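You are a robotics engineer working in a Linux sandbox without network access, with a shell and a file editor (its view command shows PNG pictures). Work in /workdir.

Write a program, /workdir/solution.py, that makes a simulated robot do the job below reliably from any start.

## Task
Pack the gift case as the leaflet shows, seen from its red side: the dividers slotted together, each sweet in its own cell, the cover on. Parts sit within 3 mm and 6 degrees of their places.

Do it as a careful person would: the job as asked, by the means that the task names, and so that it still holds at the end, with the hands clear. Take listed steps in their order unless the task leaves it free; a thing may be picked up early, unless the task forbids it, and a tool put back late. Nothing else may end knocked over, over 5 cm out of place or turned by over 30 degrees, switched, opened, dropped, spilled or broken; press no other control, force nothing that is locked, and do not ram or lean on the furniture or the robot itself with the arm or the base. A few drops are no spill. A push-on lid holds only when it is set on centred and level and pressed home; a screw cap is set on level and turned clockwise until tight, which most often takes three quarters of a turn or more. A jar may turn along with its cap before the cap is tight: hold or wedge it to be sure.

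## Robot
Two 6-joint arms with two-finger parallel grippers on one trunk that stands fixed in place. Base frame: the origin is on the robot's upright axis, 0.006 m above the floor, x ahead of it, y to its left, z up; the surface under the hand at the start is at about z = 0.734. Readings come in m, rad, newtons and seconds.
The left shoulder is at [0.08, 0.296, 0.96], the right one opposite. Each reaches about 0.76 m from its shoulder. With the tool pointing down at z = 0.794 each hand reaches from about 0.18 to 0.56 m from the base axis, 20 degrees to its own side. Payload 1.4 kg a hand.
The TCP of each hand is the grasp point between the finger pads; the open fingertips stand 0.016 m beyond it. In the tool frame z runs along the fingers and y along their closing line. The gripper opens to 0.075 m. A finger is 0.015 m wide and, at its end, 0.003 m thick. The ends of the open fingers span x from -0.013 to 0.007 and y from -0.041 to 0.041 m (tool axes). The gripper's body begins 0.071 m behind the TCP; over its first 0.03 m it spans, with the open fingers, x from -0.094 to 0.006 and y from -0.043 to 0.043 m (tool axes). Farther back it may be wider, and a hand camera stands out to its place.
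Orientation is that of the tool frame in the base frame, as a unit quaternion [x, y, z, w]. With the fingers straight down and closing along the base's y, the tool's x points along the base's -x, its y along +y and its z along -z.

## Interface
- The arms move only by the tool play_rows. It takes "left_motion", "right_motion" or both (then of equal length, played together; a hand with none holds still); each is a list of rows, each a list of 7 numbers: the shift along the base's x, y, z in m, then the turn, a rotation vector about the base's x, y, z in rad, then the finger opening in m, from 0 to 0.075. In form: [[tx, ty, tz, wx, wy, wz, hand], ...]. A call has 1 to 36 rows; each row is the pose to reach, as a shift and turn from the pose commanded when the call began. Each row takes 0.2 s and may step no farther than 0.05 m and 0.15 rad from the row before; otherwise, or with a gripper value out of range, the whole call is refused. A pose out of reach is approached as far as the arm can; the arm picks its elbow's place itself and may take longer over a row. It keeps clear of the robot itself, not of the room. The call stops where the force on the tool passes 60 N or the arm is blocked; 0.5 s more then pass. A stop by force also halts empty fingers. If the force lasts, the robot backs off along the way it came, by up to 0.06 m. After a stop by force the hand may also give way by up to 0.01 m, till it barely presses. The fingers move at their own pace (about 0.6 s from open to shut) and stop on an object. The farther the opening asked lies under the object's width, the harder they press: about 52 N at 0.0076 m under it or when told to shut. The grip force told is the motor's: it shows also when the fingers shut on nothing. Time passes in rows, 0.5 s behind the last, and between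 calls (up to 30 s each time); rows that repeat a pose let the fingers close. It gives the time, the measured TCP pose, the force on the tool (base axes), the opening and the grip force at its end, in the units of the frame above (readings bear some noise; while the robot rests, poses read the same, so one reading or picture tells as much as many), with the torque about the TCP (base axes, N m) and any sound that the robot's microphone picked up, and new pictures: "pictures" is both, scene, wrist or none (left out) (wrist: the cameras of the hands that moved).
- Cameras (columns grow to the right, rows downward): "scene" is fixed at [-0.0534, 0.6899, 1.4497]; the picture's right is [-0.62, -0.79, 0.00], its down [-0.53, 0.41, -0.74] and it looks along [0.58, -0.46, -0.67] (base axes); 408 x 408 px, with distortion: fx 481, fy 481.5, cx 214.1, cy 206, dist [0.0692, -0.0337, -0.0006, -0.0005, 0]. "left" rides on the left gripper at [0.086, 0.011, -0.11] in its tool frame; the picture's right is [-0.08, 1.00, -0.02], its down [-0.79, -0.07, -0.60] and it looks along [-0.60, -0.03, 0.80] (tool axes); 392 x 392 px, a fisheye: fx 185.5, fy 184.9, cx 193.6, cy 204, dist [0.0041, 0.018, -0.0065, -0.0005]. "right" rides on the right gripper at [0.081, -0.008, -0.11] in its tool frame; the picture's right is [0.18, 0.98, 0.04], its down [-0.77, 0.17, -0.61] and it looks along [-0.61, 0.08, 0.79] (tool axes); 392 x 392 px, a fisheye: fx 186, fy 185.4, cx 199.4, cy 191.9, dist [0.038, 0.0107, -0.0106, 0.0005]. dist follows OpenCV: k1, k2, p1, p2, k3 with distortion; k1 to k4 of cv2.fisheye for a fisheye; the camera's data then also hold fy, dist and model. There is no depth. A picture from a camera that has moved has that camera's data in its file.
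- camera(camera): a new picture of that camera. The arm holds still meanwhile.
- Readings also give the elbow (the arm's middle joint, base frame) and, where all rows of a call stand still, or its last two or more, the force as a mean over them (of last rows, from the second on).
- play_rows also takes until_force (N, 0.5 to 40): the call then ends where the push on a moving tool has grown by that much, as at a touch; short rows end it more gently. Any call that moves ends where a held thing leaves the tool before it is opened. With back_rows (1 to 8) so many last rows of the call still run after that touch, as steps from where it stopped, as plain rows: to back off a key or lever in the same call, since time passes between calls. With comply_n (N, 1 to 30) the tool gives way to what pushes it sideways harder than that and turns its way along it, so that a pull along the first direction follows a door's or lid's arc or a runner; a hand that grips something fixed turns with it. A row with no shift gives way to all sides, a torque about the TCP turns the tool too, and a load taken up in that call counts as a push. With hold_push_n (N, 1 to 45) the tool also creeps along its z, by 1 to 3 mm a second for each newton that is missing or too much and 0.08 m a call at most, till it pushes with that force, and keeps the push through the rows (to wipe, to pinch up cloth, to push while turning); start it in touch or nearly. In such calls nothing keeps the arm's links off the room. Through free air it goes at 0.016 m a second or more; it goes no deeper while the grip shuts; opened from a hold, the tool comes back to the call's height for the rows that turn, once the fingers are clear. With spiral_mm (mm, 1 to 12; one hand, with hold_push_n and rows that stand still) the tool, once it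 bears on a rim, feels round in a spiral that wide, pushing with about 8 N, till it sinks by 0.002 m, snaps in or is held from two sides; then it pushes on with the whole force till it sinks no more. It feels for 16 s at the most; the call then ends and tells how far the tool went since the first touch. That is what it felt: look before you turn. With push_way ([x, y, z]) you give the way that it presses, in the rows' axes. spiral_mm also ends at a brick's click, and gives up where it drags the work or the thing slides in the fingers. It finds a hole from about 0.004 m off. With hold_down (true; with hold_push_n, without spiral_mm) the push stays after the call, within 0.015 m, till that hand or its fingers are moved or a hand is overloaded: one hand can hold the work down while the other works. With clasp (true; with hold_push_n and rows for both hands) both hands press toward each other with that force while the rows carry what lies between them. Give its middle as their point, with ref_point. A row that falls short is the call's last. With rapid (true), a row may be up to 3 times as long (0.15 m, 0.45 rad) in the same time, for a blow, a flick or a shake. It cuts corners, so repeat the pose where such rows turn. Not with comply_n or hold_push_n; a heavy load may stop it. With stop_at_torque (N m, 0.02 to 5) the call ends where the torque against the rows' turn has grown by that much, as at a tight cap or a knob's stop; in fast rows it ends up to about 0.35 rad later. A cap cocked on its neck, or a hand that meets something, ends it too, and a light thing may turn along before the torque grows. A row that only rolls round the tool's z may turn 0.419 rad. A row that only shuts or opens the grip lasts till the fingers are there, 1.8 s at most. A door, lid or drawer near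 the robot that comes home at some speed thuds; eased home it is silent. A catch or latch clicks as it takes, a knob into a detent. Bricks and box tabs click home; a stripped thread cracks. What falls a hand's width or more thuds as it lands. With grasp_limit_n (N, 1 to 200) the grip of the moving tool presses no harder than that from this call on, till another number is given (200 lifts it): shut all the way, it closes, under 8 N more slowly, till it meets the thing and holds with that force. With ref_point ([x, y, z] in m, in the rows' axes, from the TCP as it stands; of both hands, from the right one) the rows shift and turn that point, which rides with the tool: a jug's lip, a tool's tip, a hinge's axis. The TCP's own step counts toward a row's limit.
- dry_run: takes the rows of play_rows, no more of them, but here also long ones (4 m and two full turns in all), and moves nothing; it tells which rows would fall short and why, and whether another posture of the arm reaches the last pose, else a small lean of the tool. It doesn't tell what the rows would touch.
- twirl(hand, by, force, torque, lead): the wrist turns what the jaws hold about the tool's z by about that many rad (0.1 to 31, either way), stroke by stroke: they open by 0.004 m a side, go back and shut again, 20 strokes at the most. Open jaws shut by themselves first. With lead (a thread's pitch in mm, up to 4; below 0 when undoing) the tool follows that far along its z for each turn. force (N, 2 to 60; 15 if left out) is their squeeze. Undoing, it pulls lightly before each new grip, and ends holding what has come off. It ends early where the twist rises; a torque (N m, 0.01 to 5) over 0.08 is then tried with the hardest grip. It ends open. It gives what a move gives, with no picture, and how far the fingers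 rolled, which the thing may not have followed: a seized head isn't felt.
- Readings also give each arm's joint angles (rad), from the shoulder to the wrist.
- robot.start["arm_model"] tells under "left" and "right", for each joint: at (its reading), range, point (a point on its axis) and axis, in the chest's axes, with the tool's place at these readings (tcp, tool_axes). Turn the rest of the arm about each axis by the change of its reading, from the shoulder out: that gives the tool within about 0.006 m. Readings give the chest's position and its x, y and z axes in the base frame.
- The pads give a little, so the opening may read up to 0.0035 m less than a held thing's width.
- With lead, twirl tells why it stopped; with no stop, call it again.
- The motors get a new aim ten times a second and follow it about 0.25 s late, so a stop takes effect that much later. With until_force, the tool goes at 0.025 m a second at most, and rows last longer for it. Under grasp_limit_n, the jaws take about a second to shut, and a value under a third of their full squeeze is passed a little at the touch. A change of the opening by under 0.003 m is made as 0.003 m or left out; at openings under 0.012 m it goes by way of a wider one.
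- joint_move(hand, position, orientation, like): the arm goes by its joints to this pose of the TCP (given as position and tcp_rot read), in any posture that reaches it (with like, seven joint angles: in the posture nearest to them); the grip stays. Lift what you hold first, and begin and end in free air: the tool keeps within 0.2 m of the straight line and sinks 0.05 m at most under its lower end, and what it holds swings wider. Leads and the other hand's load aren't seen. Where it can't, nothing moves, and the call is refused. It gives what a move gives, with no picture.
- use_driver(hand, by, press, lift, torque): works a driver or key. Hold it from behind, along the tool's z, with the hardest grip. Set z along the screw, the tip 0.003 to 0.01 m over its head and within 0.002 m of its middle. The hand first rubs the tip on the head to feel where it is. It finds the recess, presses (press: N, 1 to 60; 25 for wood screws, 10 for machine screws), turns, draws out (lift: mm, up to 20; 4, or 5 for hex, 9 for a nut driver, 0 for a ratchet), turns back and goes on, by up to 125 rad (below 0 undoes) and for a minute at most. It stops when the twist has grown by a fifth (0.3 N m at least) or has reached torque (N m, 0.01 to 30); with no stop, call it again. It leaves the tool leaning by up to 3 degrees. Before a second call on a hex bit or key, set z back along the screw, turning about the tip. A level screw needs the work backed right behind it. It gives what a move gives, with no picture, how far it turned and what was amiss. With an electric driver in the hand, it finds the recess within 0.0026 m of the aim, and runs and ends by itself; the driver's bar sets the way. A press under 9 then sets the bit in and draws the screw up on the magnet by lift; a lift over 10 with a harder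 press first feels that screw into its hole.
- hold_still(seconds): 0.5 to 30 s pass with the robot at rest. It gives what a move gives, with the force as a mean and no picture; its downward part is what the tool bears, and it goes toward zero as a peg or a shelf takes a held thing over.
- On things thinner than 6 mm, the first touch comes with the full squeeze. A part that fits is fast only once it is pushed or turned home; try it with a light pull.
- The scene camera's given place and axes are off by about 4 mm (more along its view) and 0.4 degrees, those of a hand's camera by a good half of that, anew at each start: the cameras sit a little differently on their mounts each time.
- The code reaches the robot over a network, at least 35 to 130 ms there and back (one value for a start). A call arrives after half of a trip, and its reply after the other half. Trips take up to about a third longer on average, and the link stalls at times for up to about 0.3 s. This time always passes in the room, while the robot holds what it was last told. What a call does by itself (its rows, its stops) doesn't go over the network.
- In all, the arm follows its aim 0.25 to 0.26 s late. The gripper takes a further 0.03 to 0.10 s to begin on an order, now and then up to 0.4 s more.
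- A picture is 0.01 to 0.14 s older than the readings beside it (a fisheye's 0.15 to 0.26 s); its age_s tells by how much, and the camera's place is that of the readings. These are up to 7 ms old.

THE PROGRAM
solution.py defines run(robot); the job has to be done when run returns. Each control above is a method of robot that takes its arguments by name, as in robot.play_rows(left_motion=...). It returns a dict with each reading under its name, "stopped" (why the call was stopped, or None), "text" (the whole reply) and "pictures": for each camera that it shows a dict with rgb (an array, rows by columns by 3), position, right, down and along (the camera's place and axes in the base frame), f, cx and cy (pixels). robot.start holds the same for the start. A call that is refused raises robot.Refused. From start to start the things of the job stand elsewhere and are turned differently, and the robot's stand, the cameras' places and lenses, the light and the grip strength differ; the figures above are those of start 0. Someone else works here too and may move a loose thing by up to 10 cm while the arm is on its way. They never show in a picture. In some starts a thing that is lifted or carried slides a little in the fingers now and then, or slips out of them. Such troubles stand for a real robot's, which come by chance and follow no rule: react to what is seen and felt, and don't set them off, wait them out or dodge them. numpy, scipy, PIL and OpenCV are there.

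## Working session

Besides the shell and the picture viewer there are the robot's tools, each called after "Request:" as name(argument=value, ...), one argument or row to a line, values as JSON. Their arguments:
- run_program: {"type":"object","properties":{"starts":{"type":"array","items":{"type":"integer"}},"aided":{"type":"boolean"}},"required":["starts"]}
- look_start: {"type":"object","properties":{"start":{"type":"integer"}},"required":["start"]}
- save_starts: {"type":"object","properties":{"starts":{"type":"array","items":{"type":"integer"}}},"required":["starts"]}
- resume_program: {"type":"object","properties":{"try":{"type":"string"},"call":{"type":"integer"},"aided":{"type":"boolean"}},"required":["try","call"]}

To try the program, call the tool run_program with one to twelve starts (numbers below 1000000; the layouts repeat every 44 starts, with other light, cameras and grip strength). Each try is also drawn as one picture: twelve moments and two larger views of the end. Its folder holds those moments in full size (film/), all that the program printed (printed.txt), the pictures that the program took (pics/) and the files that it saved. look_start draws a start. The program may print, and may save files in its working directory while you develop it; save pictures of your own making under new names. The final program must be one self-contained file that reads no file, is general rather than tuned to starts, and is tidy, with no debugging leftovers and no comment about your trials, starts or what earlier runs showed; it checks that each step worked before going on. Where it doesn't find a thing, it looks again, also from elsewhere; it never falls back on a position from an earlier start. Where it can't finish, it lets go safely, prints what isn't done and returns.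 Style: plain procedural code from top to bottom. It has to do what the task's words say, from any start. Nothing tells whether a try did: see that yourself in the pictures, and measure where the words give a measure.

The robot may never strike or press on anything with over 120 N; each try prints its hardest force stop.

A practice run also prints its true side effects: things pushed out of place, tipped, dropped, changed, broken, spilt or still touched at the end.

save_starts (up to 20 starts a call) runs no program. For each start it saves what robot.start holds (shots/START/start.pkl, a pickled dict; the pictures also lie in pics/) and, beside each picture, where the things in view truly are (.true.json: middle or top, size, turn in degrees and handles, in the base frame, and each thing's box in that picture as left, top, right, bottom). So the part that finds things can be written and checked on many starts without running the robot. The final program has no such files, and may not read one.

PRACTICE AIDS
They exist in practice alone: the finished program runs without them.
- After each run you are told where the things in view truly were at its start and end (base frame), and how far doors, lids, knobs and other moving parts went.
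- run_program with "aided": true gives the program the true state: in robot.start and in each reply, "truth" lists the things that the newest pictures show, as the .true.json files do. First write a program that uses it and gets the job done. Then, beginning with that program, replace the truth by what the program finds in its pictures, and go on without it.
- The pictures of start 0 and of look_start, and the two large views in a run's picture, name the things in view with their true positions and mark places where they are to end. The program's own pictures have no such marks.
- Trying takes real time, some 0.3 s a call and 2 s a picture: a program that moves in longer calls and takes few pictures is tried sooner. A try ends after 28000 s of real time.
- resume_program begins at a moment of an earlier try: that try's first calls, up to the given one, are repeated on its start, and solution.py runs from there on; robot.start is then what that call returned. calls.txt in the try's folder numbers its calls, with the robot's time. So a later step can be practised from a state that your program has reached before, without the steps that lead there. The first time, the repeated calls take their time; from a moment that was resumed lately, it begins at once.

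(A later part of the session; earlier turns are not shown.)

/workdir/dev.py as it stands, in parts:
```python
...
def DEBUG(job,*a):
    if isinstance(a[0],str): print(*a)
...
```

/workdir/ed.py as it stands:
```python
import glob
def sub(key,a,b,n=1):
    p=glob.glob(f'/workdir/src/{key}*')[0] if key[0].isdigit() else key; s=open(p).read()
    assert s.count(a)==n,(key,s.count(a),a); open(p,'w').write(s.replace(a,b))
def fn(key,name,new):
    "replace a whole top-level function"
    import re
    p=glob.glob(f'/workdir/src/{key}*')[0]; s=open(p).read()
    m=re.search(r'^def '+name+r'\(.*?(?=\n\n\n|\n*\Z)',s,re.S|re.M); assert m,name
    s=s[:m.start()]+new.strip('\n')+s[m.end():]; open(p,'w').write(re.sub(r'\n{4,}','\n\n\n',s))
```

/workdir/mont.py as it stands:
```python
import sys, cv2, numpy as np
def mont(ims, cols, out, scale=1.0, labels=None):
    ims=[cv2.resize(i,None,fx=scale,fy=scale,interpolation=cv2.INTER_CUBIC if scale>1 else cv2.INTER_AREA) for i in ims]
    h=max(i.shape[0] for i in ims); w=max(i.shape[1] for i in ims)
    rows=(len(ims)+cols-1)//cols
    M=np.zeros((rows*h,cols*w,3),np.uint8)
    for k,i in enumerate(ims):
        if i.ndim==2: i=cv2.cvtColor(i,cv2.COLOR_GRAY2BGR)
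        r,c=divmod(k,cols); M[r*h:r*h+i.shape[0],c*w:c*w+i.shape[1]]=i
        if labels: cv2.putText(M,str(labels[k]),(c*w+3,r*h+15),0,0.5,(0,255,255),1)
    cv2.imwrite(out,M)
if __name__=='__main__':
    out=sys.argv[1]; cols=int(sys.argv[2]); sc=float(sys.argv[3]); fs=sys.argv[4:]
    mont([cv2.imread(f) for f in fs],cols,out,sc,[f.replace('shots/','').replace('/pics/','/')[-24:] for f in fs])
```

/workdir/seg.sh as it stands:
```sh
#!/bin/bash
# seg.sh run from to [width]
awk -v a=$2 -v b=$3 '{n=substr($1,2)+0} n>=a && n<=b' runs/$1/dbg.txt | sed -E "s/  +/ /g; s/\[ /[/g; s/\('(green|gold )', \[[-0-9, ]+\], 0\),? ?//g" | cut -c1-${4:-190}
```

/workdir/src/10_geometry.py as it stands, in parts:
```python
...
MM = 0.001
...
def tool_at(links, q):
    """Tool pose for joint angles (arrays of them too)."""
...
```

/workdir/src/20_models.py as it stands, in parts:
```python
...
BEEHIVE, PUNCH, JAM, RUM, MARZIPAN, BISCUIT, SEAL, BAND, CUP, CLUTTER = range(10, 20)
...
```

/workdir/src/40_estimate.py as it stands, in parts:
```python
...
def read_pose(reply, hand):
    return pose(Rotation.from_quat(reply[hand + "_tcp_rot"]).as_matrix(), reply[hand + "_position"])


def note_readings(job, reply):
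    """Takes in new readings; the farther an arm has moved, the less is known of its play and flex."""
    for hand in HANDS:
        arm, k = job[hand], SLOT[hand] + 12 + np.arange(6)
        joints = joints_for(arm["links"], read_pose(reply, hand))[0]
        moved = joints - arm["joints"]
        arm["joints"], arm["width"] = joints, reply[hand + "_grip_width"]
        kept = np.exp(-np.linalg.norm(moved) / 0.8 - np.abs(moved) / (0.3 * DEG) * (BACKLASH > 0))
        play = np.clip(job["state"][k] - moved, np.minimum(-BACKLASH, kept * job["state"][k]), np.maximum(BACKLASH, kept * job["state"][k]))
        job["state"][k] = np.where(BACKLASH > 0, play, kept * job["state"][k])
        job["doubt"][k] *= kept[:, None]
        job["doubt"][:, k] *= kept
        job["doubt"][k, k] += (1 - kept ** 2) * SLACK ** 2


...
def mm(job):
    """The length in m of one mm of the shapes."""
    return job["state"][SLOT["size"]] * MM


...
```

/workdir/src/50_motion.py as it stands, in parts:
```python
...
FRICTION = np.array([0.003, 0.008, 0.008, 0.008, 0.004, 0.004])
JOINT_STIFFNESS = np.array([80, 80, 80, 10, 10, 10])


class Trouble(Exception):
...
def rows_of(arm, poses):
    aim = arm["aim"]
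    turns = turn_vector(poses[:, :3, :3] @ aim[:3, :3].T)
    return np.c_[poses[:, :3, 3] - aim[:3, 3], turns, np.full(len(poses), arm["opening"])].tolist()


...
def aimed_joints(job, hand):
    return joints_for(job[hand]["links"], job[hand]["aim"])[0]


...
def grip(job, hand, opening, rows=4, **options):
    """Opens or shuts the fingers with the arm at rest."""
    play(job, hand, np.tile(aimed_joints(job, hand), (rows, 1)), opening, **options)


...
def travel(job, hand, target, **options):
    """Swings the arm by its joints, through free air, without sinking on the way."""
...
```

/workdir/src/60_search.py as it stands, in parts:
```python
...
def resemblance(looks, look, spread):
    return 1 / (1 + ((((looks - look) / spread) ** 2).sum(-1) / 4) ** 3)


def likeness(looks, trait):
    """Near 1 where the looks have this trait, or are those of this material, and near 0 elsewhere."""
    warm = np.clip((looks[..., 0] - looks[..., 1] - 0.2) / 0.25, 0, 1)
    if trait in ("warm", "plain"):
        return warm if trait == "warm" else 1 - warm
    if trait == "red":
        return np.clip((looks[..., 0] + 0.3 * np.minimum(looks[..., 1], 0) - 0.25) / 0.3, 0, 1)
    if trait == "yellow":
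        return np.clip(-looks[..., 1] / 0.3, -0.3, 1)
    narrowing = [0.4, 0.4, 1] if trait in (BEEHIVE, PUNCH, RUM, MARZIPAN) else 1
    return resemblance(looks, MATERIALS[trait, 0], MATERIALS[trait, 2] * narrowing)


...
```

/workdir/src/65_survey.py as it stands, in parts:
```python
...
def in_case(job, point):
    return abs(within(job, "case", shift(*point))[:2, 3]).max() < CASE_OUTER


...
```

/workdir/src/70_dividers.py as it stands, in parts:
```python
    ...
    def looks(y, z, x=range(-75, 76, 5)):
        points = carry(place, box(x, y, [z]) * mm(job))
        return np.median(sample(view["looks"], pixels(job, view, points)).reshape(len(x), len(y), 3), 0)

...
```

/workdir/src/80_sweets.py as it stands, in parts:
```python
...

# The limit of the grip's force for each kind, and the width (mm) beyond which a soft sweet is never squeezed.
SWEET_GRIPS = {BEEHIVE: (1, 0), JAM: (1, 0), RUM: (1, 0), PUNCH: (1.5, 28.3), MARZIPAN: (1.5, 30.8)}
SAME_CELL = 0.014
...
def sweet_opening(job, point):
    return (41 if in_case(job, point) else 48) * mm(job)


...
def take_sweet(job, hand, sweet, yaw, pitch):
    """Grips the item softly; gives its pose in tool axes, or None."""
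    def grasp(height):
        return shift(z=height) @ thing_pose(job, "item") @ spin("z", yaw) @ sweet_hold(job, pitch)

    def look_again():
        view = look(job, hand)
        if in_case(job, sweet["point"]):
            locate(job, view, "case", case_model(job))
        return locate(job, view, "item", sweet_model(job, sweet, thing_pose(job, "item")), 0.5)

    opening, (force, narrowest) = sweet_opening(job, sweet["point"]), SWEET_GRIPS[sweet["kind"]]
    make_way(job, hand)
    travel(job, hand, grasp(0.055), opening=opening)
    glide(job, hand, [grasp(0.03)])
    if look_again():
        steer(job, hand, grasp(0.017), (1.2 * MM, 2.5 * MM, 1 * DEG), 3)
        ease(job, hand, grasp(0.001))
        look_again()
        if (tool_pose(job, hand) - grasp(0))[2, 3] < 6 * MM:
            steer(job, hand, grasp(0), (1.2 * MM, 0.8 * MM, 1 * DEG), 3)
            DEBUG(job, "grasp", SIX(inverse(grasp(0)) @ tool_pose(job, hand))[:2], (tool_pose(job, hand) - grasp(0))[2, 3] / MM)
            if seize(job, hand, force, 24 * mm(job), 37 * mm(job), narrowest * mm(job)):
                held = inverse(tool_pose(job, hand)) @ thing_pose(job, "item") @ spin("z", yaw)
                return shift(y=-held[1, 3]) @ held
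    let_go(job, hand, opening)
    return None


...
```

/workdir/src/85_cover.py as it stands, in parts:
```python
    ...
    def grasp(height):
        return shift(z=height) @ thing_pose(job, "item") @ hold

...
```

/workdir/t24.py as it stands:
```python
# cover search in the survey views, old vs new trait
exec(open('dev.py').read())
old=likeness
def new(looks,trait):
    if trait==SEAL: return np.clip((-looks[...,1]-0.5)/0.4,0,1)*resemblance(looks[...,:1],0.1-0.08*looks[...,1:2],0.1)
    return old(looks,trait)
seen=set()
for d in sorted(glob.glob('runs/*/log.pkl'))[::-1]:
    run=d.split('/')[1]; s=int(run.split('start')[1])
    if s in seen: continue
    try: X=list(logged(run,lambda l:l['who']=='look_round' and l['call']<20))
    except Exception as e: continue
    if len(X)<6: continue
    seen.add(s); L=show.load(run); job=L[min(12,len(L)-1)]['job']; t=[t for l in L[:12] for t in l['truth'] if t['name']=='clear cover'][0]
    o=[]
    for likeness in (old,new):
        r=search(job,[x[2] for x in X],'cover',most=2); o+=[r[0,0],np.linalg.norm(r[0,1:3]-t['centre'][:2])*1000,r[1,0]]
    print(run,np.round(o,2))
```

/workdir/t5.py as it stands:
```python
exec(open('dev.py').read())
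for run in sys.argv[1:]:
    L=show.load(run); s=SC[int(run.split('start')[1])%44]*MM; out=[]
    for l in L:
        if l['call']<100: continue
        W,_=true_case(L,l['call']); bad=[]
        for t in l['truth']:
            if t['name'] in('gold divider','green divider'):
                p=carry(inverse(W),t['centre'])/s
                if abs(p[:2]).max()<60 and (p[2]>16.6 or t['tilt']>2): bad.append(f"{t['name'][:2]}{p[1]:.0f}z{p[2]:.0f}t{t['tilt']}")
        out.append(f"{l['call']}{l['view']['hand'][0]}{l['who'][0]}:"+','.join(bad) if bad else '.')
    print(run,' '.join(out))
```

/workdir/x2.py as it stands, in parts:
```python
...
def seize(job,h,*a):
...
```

```bash
cd /workdir && sed -i 's/(-looks\[...,1\]-0.5)\/0.4/(-looks[...,1]-0.35)\/0.35/' t24.py && python3 t24.py
```

```text
035_start9 [0.77 6.16 0.45 0.86 6.16 0.  ]
035_start36 [0.95 9.86 0.31 0.84 9.86 0.11]
035_start20 [0.96 1.19 0.38 0.95 1.96 0.21]
022_start7 [ 0.93  9.76  0.54  0.86 10.26  0.34]
022_start34 [ 0.74 10.25  0.46  0.97 11.96  0.  ]
022_start25 [0.74 9.03 0.38 1.   7.21 0.21]
022_start2 [0.81 8.71 0.53 0.81 8.71 0.35]
022_start0 [  0.81  14.71   0.71   0.86 733.65   0.76]
015_start21 [0.55 7.92 0.38 0.98 5.66 0.12]
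014_start30 [0.88 4.92 0.4  0.95 4.92 0.43]
014_start24 [ 0.75 10.56  0.39  0.98  9.04  0.37]
```

```bash
cd /workdir && python3 - <<'E'
from ed import *
sub('60','''    narrowing = [0.4''','''    if trait == SEAL:
        return np.clip((-looks[..., 1] - 0.5) / 0.4, 0, 1) * resemblance(looks[..., :1], 0.1 - 0.08 * looks[..., 1:2], 0.1)
    narrowing = [0.4''')
sub('40','''arm["joints"], arm["width"] = joints, reply[hand + "_grip_width"]''','''arm.update(joints=joints, width=reply[hand + "_grip_width"], squeeze=reply[hand + "_gripper_force"])''')
fn('50','play','''def mean_squeeze(job, hand):
    """The grip's force, as a mean of readings."""
    readings = []
    for _ in range(5):
        note_readings(job, job["robot"].hold_still(seconds=0.5))
        readings.append(job[hand]["squeeze"])
    DEBUG(job, "squeeze", job[hand]["width"] / mm(job), readings)
    return np.mean(readings)


def play(job, hand, path, opening=None, **options):
    """Moves a hand through these joint readings, one row each. Tells whether it got to the end."""
    arm, links = job[hand], job[hand]["links"]
    low = np.maximum(links["low"], [-9, -9, links["crank"] + 0.1, -9, -9, -9])
    run_up = np.linspace(aimed_joints(job, hand), path[0], int(abs(path[0] - aimed_joints(job, hand)).max() / 0.02) + 2)[1:-1]
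    poses = tool_at(links, np.clip(np.r_[run_up, path, path[-1:]], low + 0.003, links["high"] - 0.003))
    arm["opening"] = arm["opening"] if opening is None else min(opening, 0.075)
    for part in np.array_split(poses, (len(poses) + 35) // 36):
        reply = job["robot"].play_rows(**{hand + "_motion": rows_of(arm, part)}, **options)
        note_readings(job, reply)
        DEBUG(job, hand, reply, part[-1])
        arm["aim"] = part[-1]
        arm["holding"] = arm["holding"] and (arm["squeeze"] > 0.45 or mean_squeeze(job, hand) > 0.22) and arm["width"] > 1 * MM
        if reply["stopped"] or "out of reach" in reply["text"]:
            arm["aim"], arm["synced"] = read_pose(reply, hand), False
            rest = path[abs(path - arm["joints"]).max(1).argmin() + 1:]
            false_alarm = arm["holding"] and "left the tool" in reply["text"]
            return false_alarm and (len(rest) == 0 or play(job, hand, rest, **options))
    return True
''')
fn('50','seize','''def seize(job, hand, force, thinnest, thickest):
    """Shuts the fingers, and tells whether they came to rest on something of the expected thickness."""
    grip(job, hand, 0, 8, grasp_limit_n=force)
    job[hand]["holding"] = thinnest < job[hand]["width"] < thickest
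    return job[hand]["holding"]


def pinch(job, hand, width, wide):
    """Grips a frail thing with the last of the fingers' smallest step, where they are slowest, and tighter if need be."""
    for opening in width - np.arange(7) * 0.35 * MM:
        grip(job, hand, opening + FINGER_STEP, 1, grasp_limit_n=200)
        grip(job, hand, opening, 1, grasp_limit_n=1)
        if mean_squeeze(job, hand) > 0.7:
            job[hand]["holding"] = True
            return True
        grip(job, hand, wide, 1)
    return False
''')
sub('50','''JOINT_STIFFNESS = np.array([80, 80, 80, 10, 10, 10])
''','''JOINT_STIFFNESS = np.array([80, 80, 80, 10, 10, 10])
FINGER_STEP = 3 * MM
''')
sub('80','''# The limit of the grip's force for each kind, and the width (mm) beyond which a soft sweet is never squeezed.
SWEET_GRIPS = {BEEHIVE: (1, 0), JAM: (1, 0), RUM: (1, 0), PUNCH: (1.5, 28.3), MARZIPAN: (1.5, 30.8)}''','''# The opening (mm) at which the fingers just hold each kind; the softer it is, the more it gives.
SWEET_GRIPS = {BEEHIVE: 34.0, RUM: 34.0, JAM: 34.9, MARZIPAN: 34.4, PUNCH: 33.3}''')
sub('80','''return (41 if in_case(job, point) else 48) * mm(job)''','''return 35 * mm(job) + (2 if in_case(job, point) else 4) * FINGER_STEP''')
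sub('80','''    opening, (force, narrowest) = sweet_opening(job, sweet["point"]), SWEET_GRIPS[sweet["kind"]]''','''    opening = sweet_opening(job, sweet["point"])''')
sub('80','''travel(job, hand, grasp(0.055), opening=opening)''','''travel(job, hand, grasp(0.055), opening=opening, grasp_limit_n=200)''')
sub('80','''if seize(job, hand, force, 24 * mm(job), 37 * mm(job), narrowest * mm(job)):''','''if pinch(job, hand, SWEET_GRIPS[sweet["kind"]] * mm(job), opening):''')
E
grep -n '"width"' src/40_estimate.py; for s in 2 20 36; do a=$(grep "STEP last" runs/022_start$s/dbg.txt | tr -d '[]' | cut -d' ' -f1);  echo == $s $a; ./seg.sh 022_start$s $a 2000 900 | grep -E "inspect|result|STEP" | sed -E "s/\(\[.*//" | cut -c1-120 | head -40; done; python3 t5.py runs/022_start*
```

```text
21:                     "opening": 0.075, "width": start[hand + "_grip_width"], "holding": False, "load": [],
== 2 685
[685] result (0, 0) 12 [-57.1 56.4 5.8] 0.8809 ('jam b', [-56.5, 57.2, 17.4], 0)
[685] STEP last check of the packing
[688] inspect 0.3085 [0.01 -0.27 1.27 0.05 -0.23 -1.39] []
[690] inspect 0.7143 [-0.76 0.08 -0.6 1.1 -0.34 -1.78] []
[692] inspect 0.3095 [0.01 0.9 1.12 -0.33 0.21 -0.3 ] []
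[694] inspect 0.6863 [-1.53 1.43 -2.01 1.25 1.34 -0.49] []
[714] result True [('gold ', [0, 28, 15], 1), ]
[720] inspect 0.2581 [-0.04 1.23 1.06 -0.62 -0.53 1.27] []
[722] inspect 0.5865 [-0.73 1.67 -1.97 1.27 0.58 1.1 ] []
[741] result True [('gold ', [0, 28, 15], 1), ('gold ', [-1, -29, 17], 1)]
[747] inspect 0.25 [-0.05 1.6 1.28 -0.57 -0.43 1.8 ] []
[749] inspect 0.6623 [-0.51 1.98 -2.1 0.89 0.49 1.57] []
[770] result True [('gold ', [-1, -29, 17], 1)]
[776] inspect 0.1979 [0. 0.55 0.87 -0.19 -0.29 0.05] [('gold ', [0, 29, 15], 3), ]
[778] inspect 0.6822 [-1.03 0.83 -0.28 1.05 -0.18 -0.05] [('gold ', [0, 29, 15], 3), ]
[781] result (0, 0) 12 [-56.7 56.2 5.8] 0.5132 ('jam b', [-56.5, 57.2, 17.4], 0)
[783] result (0, 1) 13 [-55.6 -2.3 5.8] 2.354 ('rum b', [-54.3, -0.3, 20.4], 0)
[806] result (0, 1) 13 [-56.1 -0.6 5.8] 0.5845 ('rum b', [-55.3, 0.8, 20.4], 0)
[809] result (0, 2) 10 [-54.5 -57.5 5.8] 2.057 ('beehi', [-55.2, -56.6, 20.4], 0)
[812] result (1, 0) 13 [1.7 54.7 5.8] 2.196 ('rum b', [1.8, 55.2, 20.4], 0)
[814] result (1, 1) 14 [1.7 0.6 5.8] 1.731 ('marzi', [0.1, 2.0, 19.4], 0)
[817] result (1, 2) 11 [-1.8 -59.5 5.8] 3.635 ('punch', [-2.0, -58.3, 19.4], 0)
[840] result (1, 2) 11 [-4.1 -57.9 5.8] 4.294 ('punch', [-5.0, -57.0, 19.4], 0)
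[864] result (1, 2) 11 [-0.3 -56.4 5.8] 0.3832 ('punch', [-1.8, -55.2, 19.4], 0)
[867] result (2, 0) 10 [58. 55.2 5.8] 1.997 ('beehi', [57.2, 55.4, 20.4], 0)
[869] result (2, 1) 11 [56.9 0.3 5.8] 0.7467 ('punch', [56.4, 1.2, 19.4], 0)
[871] result (2, 2) 12 [56. -58.3 5.8] 2.056 ('jam b', [55.4, -57.2, 17.4], 0)
[871] STEP cover
[876] result [144.47 -249.5 -18.59 -4.31] []
== 20 474
[474] result (0, 0) 12 [-56.9 55.5 5.8] 0.8844 ('jam b', [-57.0, 56.0, 17.2], 0)
[474] STEP last check of the packing
[477] inspect 0.2247 [-0.29 0.46 0.79 -0.14 -1.1 -0.69] [('gold ', [0, -28, 15], 1), ]
[479] inspect 0.5743 [0.29 0.61 -0.38 2.38 -1.33 -1.53] [('gold ', [0, -28, 15], 1), ]
[481] inspect 0.3095 [-0.87 -0.63 2.42 0.17 -0.97 -1.56] [('gold ', [0, -28, 15], 1), ]
[483] inspect 0.5821 [-1.31 -0.23 -0.31 2.11 -0.52 -1.76] [('gold ', [0, -28, 15], 1), ]
[502] result True [('gold ', [1, -29, 18], 2), ]
[508] inspect 0.4217 [-0.55 -0.6 1.48 0.19 -1.18 -0.64] []
[510] inspect 0.5423 [-1.51 0.18 -0.8 2.94 -0.17 -0.76] []
[512] result (0, 0) 12 [-56.8 55.7 5.8] 0.7242 ('jam b', [-57.0, 54.9, 17.2], 0)
[514] result (0, 1) 13 [-55.6 0. 5.8] 0.515 ('rum b', [-54.9, 0.0, 20.4], 0)
[516] result (0, 2) 10 [-55.4 -54.6 5.8] 1.599 ('beehi', [-54.9, -56.0, 20.4], 0)
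[518] result (1, 0) 13 [-1.4 56.6 5.8] 1.349 ('rum b', [-1.1, 57.0, 20.4], 0)
[520] result (1, 1) 14 [-0.4 0.7 5.8] 0.7404 ('marzi', [0.0, 1.1, 19.4], 0)
[522] result (1, 2) 11 [0.4 -58.4 5.8] 2.058 ('punch', [1.1, -59.2, 19.4], 0)
[524] result (2, 0) 10 [56.2 56.2 5.8] 0.02463 ('beehi', [56.0, 56.0, 20.4], 0)
[526] result (2, 1) 11 [55.7 0.7 5.8] 0.8264 ('punch', [56.0, 1.1, 19.4], 0)
[528] result (2, 2) 12 [56.3 -56.5 5.8] 0.2489 ('jam b', [57.0, -56.0, 17.2], 0)
[528] STEP cover
[532] result [83.62 -265.2 -17.75 -3.04] []
== 36 485
[485] result (0, 0) 12 [-55.3 56.2 5.8] 0.8927 ('jam b', [-55.8, 57.2, 16.5], 0)
[485] STEP last check of the packing
[487] inspect 0.3036 [0.01 -2.55 1.33 0.92 -0.93 -0.4 ] [('gold ', [0, 28, 16], 5), ]
[489] inspect 0.557 [0.49 -4.08 -3.07 -3.23 -0.01 -0.12] [('gold ', [0, 28, 16], 5), ]
[512] result True [('gold ', [-1, 29, 19], 1), ('gold ', [0, -28, 16], 4), ]
[518] inspect 0.4674 [0.01 2.12 1.74 -0.65 -0.5 0.46] [('gold ', [-1, -28, 16], 3), ]
[520] inspect 0.6454 [-0.89 1.62 1.75 -2.25 -0.47 0.49] [('gold ', [-1, -28, 16], 3), ]
[523] inspect 0.4643 [0.02 3.54 -0.75 -1.27 -1.26 0.04] [('gold ', [-1, -28, 16], 3), ]
[525] inspect 0.5366 [-1.8 2.86 -3.43 -2.52 0.08 -0.12] [('gold ', [-1, -28, 16], 3), ]
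[553] result True [('gold ', [-1, -28, 17], 1), ]
[559] inspect 0.4059 [0.06 -2.8 1.16 1. -0.92 0.08] [('gold ', [0, 29, 16], 3), ]
[561] inspect 0.6271 [0.33 -3.35 -2.18 -0.62 0.04 0.15] [('gold ', [0, 29, 16], 3), ]
[586] result True [('gold ', [0, -27, 21], 2), ]
[592] inspect 0.6024 [0.02 -4.4 1.51 -2.52 -0.71 -0.01] [('gold ', [0, 28, 16], 2), ]
[594] inspect 0.6239 [-0.16 -4.39 -2.83 -1.83 0.02 0. ] [('gold ', [0, 28, 16], 2), ]
[616] result True [('gold ', [-1, -28, 20], 3), ]
[622] inspect 0.4816 [0.03 -3.34 0.89 -1.46 -0.68 -0.07] [('gold ', [0, 29, 16], 1), ]
[624] inspect 0.6632 [-0.05 -3.33 -2.02 -1.18 0.06 -0.08] [('gold ', [0, 29, 16], 1), ]
[648] result True [('gold ', [-1, -29, 19], 3), ]
[665] result True [('gold ', [0, 28, 16], 1), ('gold ', [0, -29, 18], 2), ]
[678] inspect 0.2653 [0.02 1.92 0.92 0.2 -0.24 0.12] [('gold ', [0, 28, 16], 2), ]
[680] inspect 0.6639 [-0.04 1.34 1.08 -2.41 0.21 0.34] [('gold ', [0, 28, 16], 2), ]
[682] result (0, 0) 12 [-55.4 57.2 5.8] 1.274 ('jam b', [-55.9, 58.3, 16.5], 0)
[684] result (0, 1) 13 [-57.1 1.6 5.8] 1.751 ('rum b', [-57.1, 2.2, 19.6], 0)
[686] result (0, 2) 10 [-57.2 -54.6 5.8] 1.794 ('beehi', [-58.4, -53.8, 20.7], 0)
[688] result (1, 0) 13 [-1.6 59.5 5.8] 3.599 ('rum b', [-1.1, 60.0, 19.6], 0)
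[716] result (1, 0) 13 [0.4 56.5 5.8] 0.4882 ('rum b', [0.2, 57.0, 19.6], 0)
[718] result (1, 1) 14 [4.1 4.1 5.8] 5.619 ('marzi', [3.8, 4.4, 19.6], 0)
[729] result (1, 1) 14 [4.2 3.6 5.8] 5.367 ('marzi', [3.8, 4.4, 19.6], 0)
[758] result (1, 1) 14 [0.9 -0.4 5.8] 0.9578 ('marzi', [-0.1, 1.0, 19.6], 0)
[760] result (1, 2) 11 [-0.6 -59.8 5.8] 3.55 ('punch', [-1.0, -59.1, 18.6], 0)
[780] result (1, 2) 11 [2.1 -55.5 5.8] 2.173 ('punch', [0.7, -54.9, 18.6], 0)
[782] result (2, 0) 10 [57.2 56. 5.8] 0.9927 ('beehi', [55.0, 57.7, 20.7], 0)
[784] result (2, 1) 11 [55.8 0.7 5.8] 0.7626 ('punch', [55.8, 1.8, 18.6], 0)
[786] result (2, 2) 12 [56. -55.8 5.8] 0.4505 ('jam b', [55.7, -55.2, 16.5], 0)
[786] STEP cover
[791] result [55.43 -329.27 -18.59 17.86] []Traceback (most recent call last):
  File "/workdir/t5.py", line 3, in <module>
    L=show.load(run); s=SC[int(run.split('start')[1])%44]*MM; out=[]
  File "/workdir/show.py", line 6, in load
    run=sorted(glob.glob(f'/workdir/runs/{run}'))[-1]; L=pickle.load(open(run+'/log.pkl','rb'))
        ~~~~~~~~~~~~~~~~~~~~~~~~~~~~~~~~~~~~~~~~~^^^^
IndexError: list index out of range
```

```bash
cd /workdir; grep -c "def pinch" src/50_motion.py; cat show.py | head -40; python3 show.py 022_start36 2 2 487 489 592 594
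```

```text
1
"show.py RUN cols scale [crop] calls...: overlays"
import sys,pickle,glob,cv2,numpy as np
from mont import mont
from vis0 import draw
def load(run):
    run=sorted(glob.glob(f'/workdir/runs/{run}'))[-1]; L=pickle.load(open(run+'/log.pkl','rb'))
    F=sorted([f for f in glob.glob(run+'/pics/*.png') if '/000_' not in f and 'scene' not in f],key=lambda f:int(f.split('/')[-1].split('_')[0]))
    for l,f in zip(L,F): l['file']=f
    return L
def pict(l): return dict(l['view'],rgb=cv2.imread(l['file'])[...,::-1].copy())
if __name__=='__main__':
    L=load(sys.argv[1]); cols=int(sys.argv[2]); sc=float(sys.argv[3]); a=sys.argv[4:]; raw='raw' in a; full='full' in a; a=[x for x in a if x not in('raw','full')]
    sel=[l for l in L if any((int(x.split('-')[0])<=l['call']<=int(x.split('-')[-1])) for x in a)]; ims=[]
    for l in sel:
        F=[] if raw else l['fits']
        im=draw(pict(l),[np.concatenate([f[1][~f[2]] for f in F]),np.concatenate([f[1][f[2]] for f in F])] if F else [],sc)
        ims.append(im if full else im[:int(250*sc),int(30*sc):int(362*sc)])
    mont(ims,cols,'v/a.png',1,[f"{l['call']} {l['who']}" for l in sel])
```

View /workdir/v/a.png

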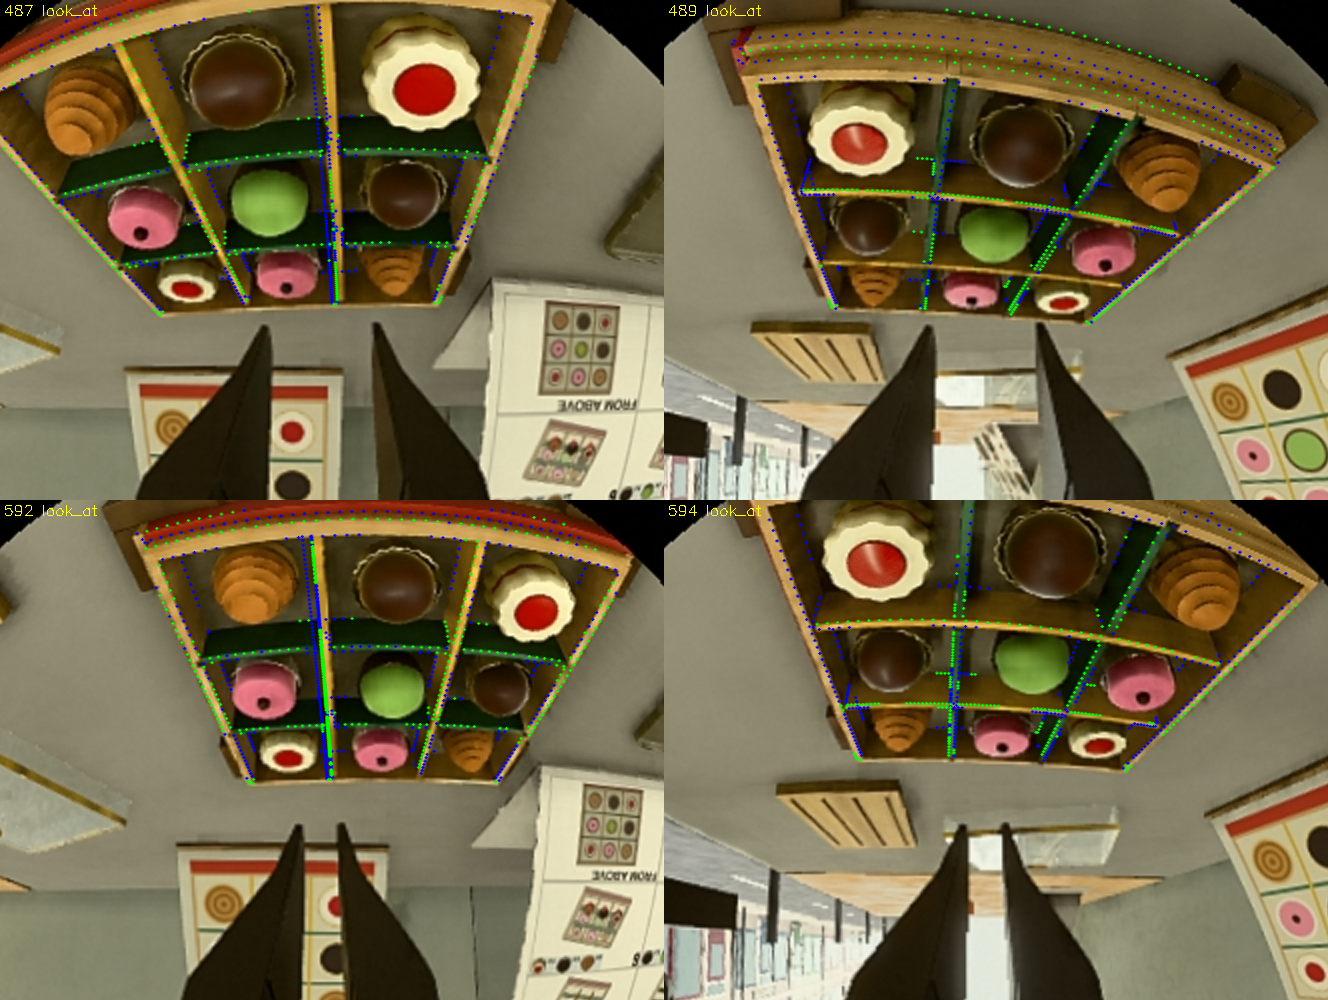

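```bash
cd /workdir && sed -n 56,184p src/30_edges.py; sed -n 44,125p src/40_estimate.py
```

```text
def visible_edges(view, model, T, apart=1.5):
    """The edge points of a model, at pose T in the camera's axes, that show, with the looks of their two sides."""
    eye = inverse(T)[:3, 3]
    X, tangents = model["points"], model["tangents"]
    keep = sample(view["free"], project(view, carry(T, X))) > 0.99
    keep[keep] = cast(model, eye, X[keep] - eye)[0] > 0.9995
    X, tangents = X[keep], tangents[keep]
    sight = X - eye
    pixel = unit(np.cross(sight, tangents)) * np.linalg.norm(sight, axis=1, keepdims=True) / view["f"]
    faces = np.array([cast(model, eye, sight + k * pixel)[1] for k in (-apart, -0.05, 0.05, apart)])
    same = (np.diff(MATERIALS[np.divmod(faces, 2)], axis=0) == 0).all(2)
    uv = project(view, carry(T, X))
    along = unit(project(view, carry(T, X + 0.1 * MM * tangents)) - uv)
    normal = along[:, ::-1] * [-1, 1]
    normal *= np.sign(((project(view, carry(T, X + pixel)) - uv) * normal).sum(1, keepdims=True))
    thin = (faces[1:3] // 2 == BAND).any(0) & (faces[[0, 3]] // 2 != BAND).all(0)
    edges = {"points": X, "normal": normal, "thin": thin, "alone": thin | same[0] & same[2], "sides": faces[[0, 3]].T}
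    return chosen(edges, ~same[1] & (faces // 2 != OTHER).all(0))


def chosen(edges, keep):
    return {key: value[keep] for key, value in edges.items()}


def profiles(image, uv, normal, offsets):
    along = normal[:, None, ::-1] * [-1, 1]
    line = uv[:, None] + offsets[:, None] * normal[:, None]
    return sum(sample(image, line + k * along, cv2.INTER_CUBIC) for k in (-1.5, -0.5, 0.5, 1.5)) / 4


def edge_candidates(view, edges, T, reach, most):
    """The colour steps (for thin edges, yellow lines) along each normal: their offsets in pixels and how well they suit."""
    uv, normal = project(view, carry(T, edges["points"])), edges["normal"]
    offsets = np.arange(-reach - 2, reach + 2.1, 0.5)
    colour = profiles(view["image"], uv, normal, offsets)
    step = np.linalg.norm(colour[:, 4:-2] - colour[:, 2:-4] + (colour[:, 5:-1] - colour[:, 1:-5]) / 2, axis=2) / 2
    seen, thin = looks_of(colour) - view["grey"], edges["thin"][:, None]
    step = np.where(thin, (seen[:, :-6, 1] + seen[:, 6:, 1]) / 2 - seen[:, 3:-3, 1], step)
    a, b, c = step[:, :-2], step[:, 1:-1], step[:, 2:]
    place = offsets[4:-4] + 0.5 * np.clip(0.5 * (a - c) / np.minimum(a - 2 * b + c, -1e-9), -1, 1)
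    strength = np.where((b >= a) & (b > c) & (b > 0), b, 0) / np.where(thin, 0.04, 2 + 0.07 * colour[:, 4:-4].mean(2))
    before, after = seen[:, 1:-7], seen[:, 7:-1]
    looks, spread = MATERIALS[np.divmod(edges["sides"], 2)], MATERIALS[edges["sides"] // 2, 2]
    change = (looks[:, 1] - looks[:, 0])[:, None]
    weight = change / np.array([0.1, 0.15, 0.3]) ** 2 * (spread.sum(1) < 1.1)[:, None]
    rise = ((after - before) * weight).sum(2) / ((change * weight).sum(2) + 0.5)
    odd = sum((((side - looks[:, None, k]) / spread[:, None, k])[..., :2] ** 2).sum(2)
              for k, side in enumerate((before, after)))
    free = sample(view["free"], uv[:, None] + place[..., None] * normal[:, None])
    merit = strength ** 2 / (1 + strength ** 2) * np.clip((thin | ~weight.any(2)) + rise / 0.5, 0, 1) / (1 + (odd / 6) ** 2) * free
    best = np.argsort(-merit, axis=1)[:, :most]
    return np.take_along_axis(place, best, 1), np.take_along_axis(merit, best, 1)


def edge_slopes(view, edges, T):
    """How far each edge moves along its normal, in pixels, per shift and turn of the model."""
    P = carry(T, edges["points"])
    uv = project(view, P)
    slope = np.stack([((project(view, P + 1e-5 * T[:3, k]) - uv) * edges["normal"]).sum(1) for k in range(3)], 1) / 1e-5
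    return np.c_[slope, np.cross(edges["points"], slope)]


def settle(x, J, place, merit, stiffness, prior, widths):
    """Draws each of many trial motions x toward the edge candidates near it; gives them with their scores."""
    outer = (J[:, :, None] * J[:, None, :]).reshape(len(J), -1)
    place, merit = place.astype(np.float32), merit.astype(np.float32)
    for width in widths:
        miss = place - (x @ J.T).astype(np.float32)[:, :, None]
        near = merit * np.exp(-0.5 * (miss / width) ** 2)
        total = near.sum(2)
        gain = EDGE_WEIGHT / (total + 0.3) / (0.5 * width) ** 2
        information = ((gain * total) @ outer).reshape(len(x), len(prior), len(prior))
        pull = (gain * (near * miss).sum(2)) @ J + (prior - x) @ stiffness
        x = x + np.linalg.solve(information + stiffness, pull[..., None])[..., 0]
    score = 4 * EDGE_WEIGHT * near.max(2).sum(1) - 0.5 * (((x - prior) @ stiffness) * (x - prior)).sum(1)
    return x, score, information, near.max(2)


EDGE_WEIGHT = 0.1


def leeway(shift_by, turn_by, about=(0, 0, 0)):
    """The weight for a pose that may be off by so much shift, and so much turn about the given point."""
    A = np.eye(6)
    A[:3, 3:] = np.cross(np.eye(3), about).T
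    A /= np.r_[np.ones(3) * shift_by, np.ones(3) * turn_by][:, None]
    return A.T @ A


def fit_pose(view, model, expected, stiffness):
    """The model's pose in the camera's axes, how well it is fixed, and the share of its edges that were found."""
    random, T, reach = np.random.default_rng(0), expected, None
    for stage in range(4):
        edges = visible_edges(view, model, T)
        count = len(edges["points"])
        edges = chosen(edges, edges["alone"] if stage == 3 else random.permutation(count)[:200])
        if len(edges["points"]) < 8:
            return {"pose": T, "information": np.zeros((6, 6)), "share": 0.0}
        J, prior = edge_slopes(view, edges, T), to_six(inverse(T) @ expected)
        if stage == 0:
            reach = np.clip(np.ceil(2.5 * np.sqrt((J * np.linalg.solve(stiffness, J.T).T).sum(1).mean())), 6, 36)
        else:
            reach = (0, 10, 7, 2)[stage]
        place, merit = edge_candidates(view, edges, T, reach, 4 if stage < 3 else 2)
        x, hops = np.zeros((1, 6)), ((reach / 2, 4), (4, 3), (2.5,), ())[stage]
        for hop in hops:
            root = np.linalg.cholesky(np.linalg.inv(stiffness + 6 * J.T @ J / len(J) / hop ** 2))
            x = np.r_[x, x[random.integers(len(x), size=60)] + random.normal(size=(60, 6)) @ root.T]
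            x, score, _, _ = settle(x, J, place, merit, stiffness, prior, np.geomspace(max(hop / 2.5, 1), 0.8, 6))
            x = x[np.argsort(-score)[:3]]
        x, _, information, near = settle(x[:1], J, place, merit, stiffness, prior, [0.8] * 3 + [0.6] * 3)
        T = T @ from_six(x[0])
    return {"pose": T, "information": information[0], "share": np.mean(near[0] > 0.2), "edges": edges, "near": near[0]}


def shows_colour(view, model, T):
    """Any clutter may pass for the outline of a sweet, so the colour of its kind has to show within it too."""
    looks = sample(view["looks"], project(view, carry(T, lathe([(5, z) for z in range(12, 25, 2)]) * MM))) * [2, 1, 1]
    hue, brightness = np.split(MATERIALS[model["materials"][0], 0] * [2, 1, 1], [2])
    return (np.percentile(looks[:, :2] @ unit(hue), 85) > min(0.6 * np.linalg.norm(hue), 0.9)
            and np.percentile(looks[:, 2], 25) < brightness[0] + 0.7)


def depth_doubt(model, T):
    """The outline of a sweet is soft, so its apparent size tells little of how far away it is."""
    sight = np.r_[inverse(T)[:3, 3] - model["points"].mean(0), 0, 0, 0] * 0.025 * (model["around"] == CLUTTER)
    return np.outer(sight, sight)



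def suppose(job, thing, place, spread):
    """Forgets where a thing was, and starts anew from a rough place."""
    k = SLOT[thing] + np.arange(4)
    job["state"][k] = place
    job["doubt"][k] = job["doubt"][:, k] = 0
    job["doubt"][k, k] = np.square(spread)


def place_of(job, thing):
    return job["state"][SLOT[thing]:SLOT[thing] + 4].copy()


def mm(job):
    """The length in m of one mm of the shapes."""
    return job["state"][SLOT["size"]] * MM


def thing_pose(job, thing, state=None):
    state = job["state"] if state is None else state
    x, y, z, yaw = state.T[SLOT[thing]:SLOT[thing] + 4]
    return shift(x, y, z + state.T[SLOT["table"]]) @ spin("z", yaw)


def on(job, thing, T):
    """A pose given in a thing's own axes and mm, in the base frame."""
    return thing_pose(job, thing) @ pose(T[..., :3, :3], T[..., :3, 3] * mm(job))


def within(job, thing, T):
    """A pose given in the base frame, in a thing's own axes and mm."""
    T = inverse(thing_pose(job, thing)) @ T
    return pose(T[:3, :3], T[:3, 3] / mm(job))


def arm_errors(state, hand):
    own = state[..., SLOT[hand]:SLOT[hand] + 18]
    return WORKPLACE @ from_six(own) @ inverse(WORKPLACE), own[..., 6:12] + own[..., 12:]


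def tool_pose(job, hand, joints=None, state=None):
    """Where the tool truly is at these joint readings."""
    base, offsets = arm_errors(job["state"] if state is None else state, hand)
    return base @ tool_at(job[hand]["links"], (job[hand]["joints"] if joints is None else joints) + offsets)


def joints_at(job, hand, T):
    """The joint readings at which the tool truly has this pose, and the room left there."""
    links = job[hand]["links"]
    base, offsets = arm_errors(job["state"], hand)
    q, room = joints_for(links, inverse(base) @ T)
    q = q - offsets
    return q, np.minimum(room, 0.2 * np.minimum(q - links["low"], links["high"] - q).min(-1))


def eye_pose(job, view, state=None):
    return tool_pose(job, view["hand"], view["joints"], state) @ job[view["hand"]]["mount"]


def pixels(job, view, points):
    return project(view, carry(inverse(eye_pose(job, view)), points))


def locate(job, view, thing, model, least=0.35):
    """Fits a thing's model to the newest view and, if it is found there, corrects the estimates."""
    states = job["state"] + 1e-5 * np.eye(len(job["state"]) + 1, len(job["state"]), -1)
    seen = inverse(eye_pose(job, view, states)) @ thing_pose(job, thing, states)
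    seen[:, :3, 3] /= states[:, [SLOT["size"]]]
    H = to_six(inverse(seen[0]) @ seen[1:]).T / 1e-5
    doubt = H @ job["doubt"] @ H.T + depth_doubt(model, seen[0])
    stiffness, loose = (np.linalg.inv(doubt + np.linalg.inv(leeway(a * MM, b * DEG))) for a, b in ((0.25, 0.1), (1.2, 0.3)))
    fit = fit_pose(view, model, seen[0], loose)
    DEBUG(job, view, fit, seen[0], thing)
    found = fit["share"] >= least and (model["around"] != CLUTTER or shows_colour(view, model, fit["pose"]))
    if found:
        gain, left = job["doubt"] @ H.T @ stiffness, np.linalg.inv(stiffness + fit["information"])
        learnt = np.linalg.inv(stiffness) - left
        job["state"] += gain @ left @ (loose + fit["information"]) @ to_six(inverse(seen[0]) @ fit["pose"])
        job["doubt"] -= gain @ (learnt + learnt.T) / 2 @ gain.T
    return found
```

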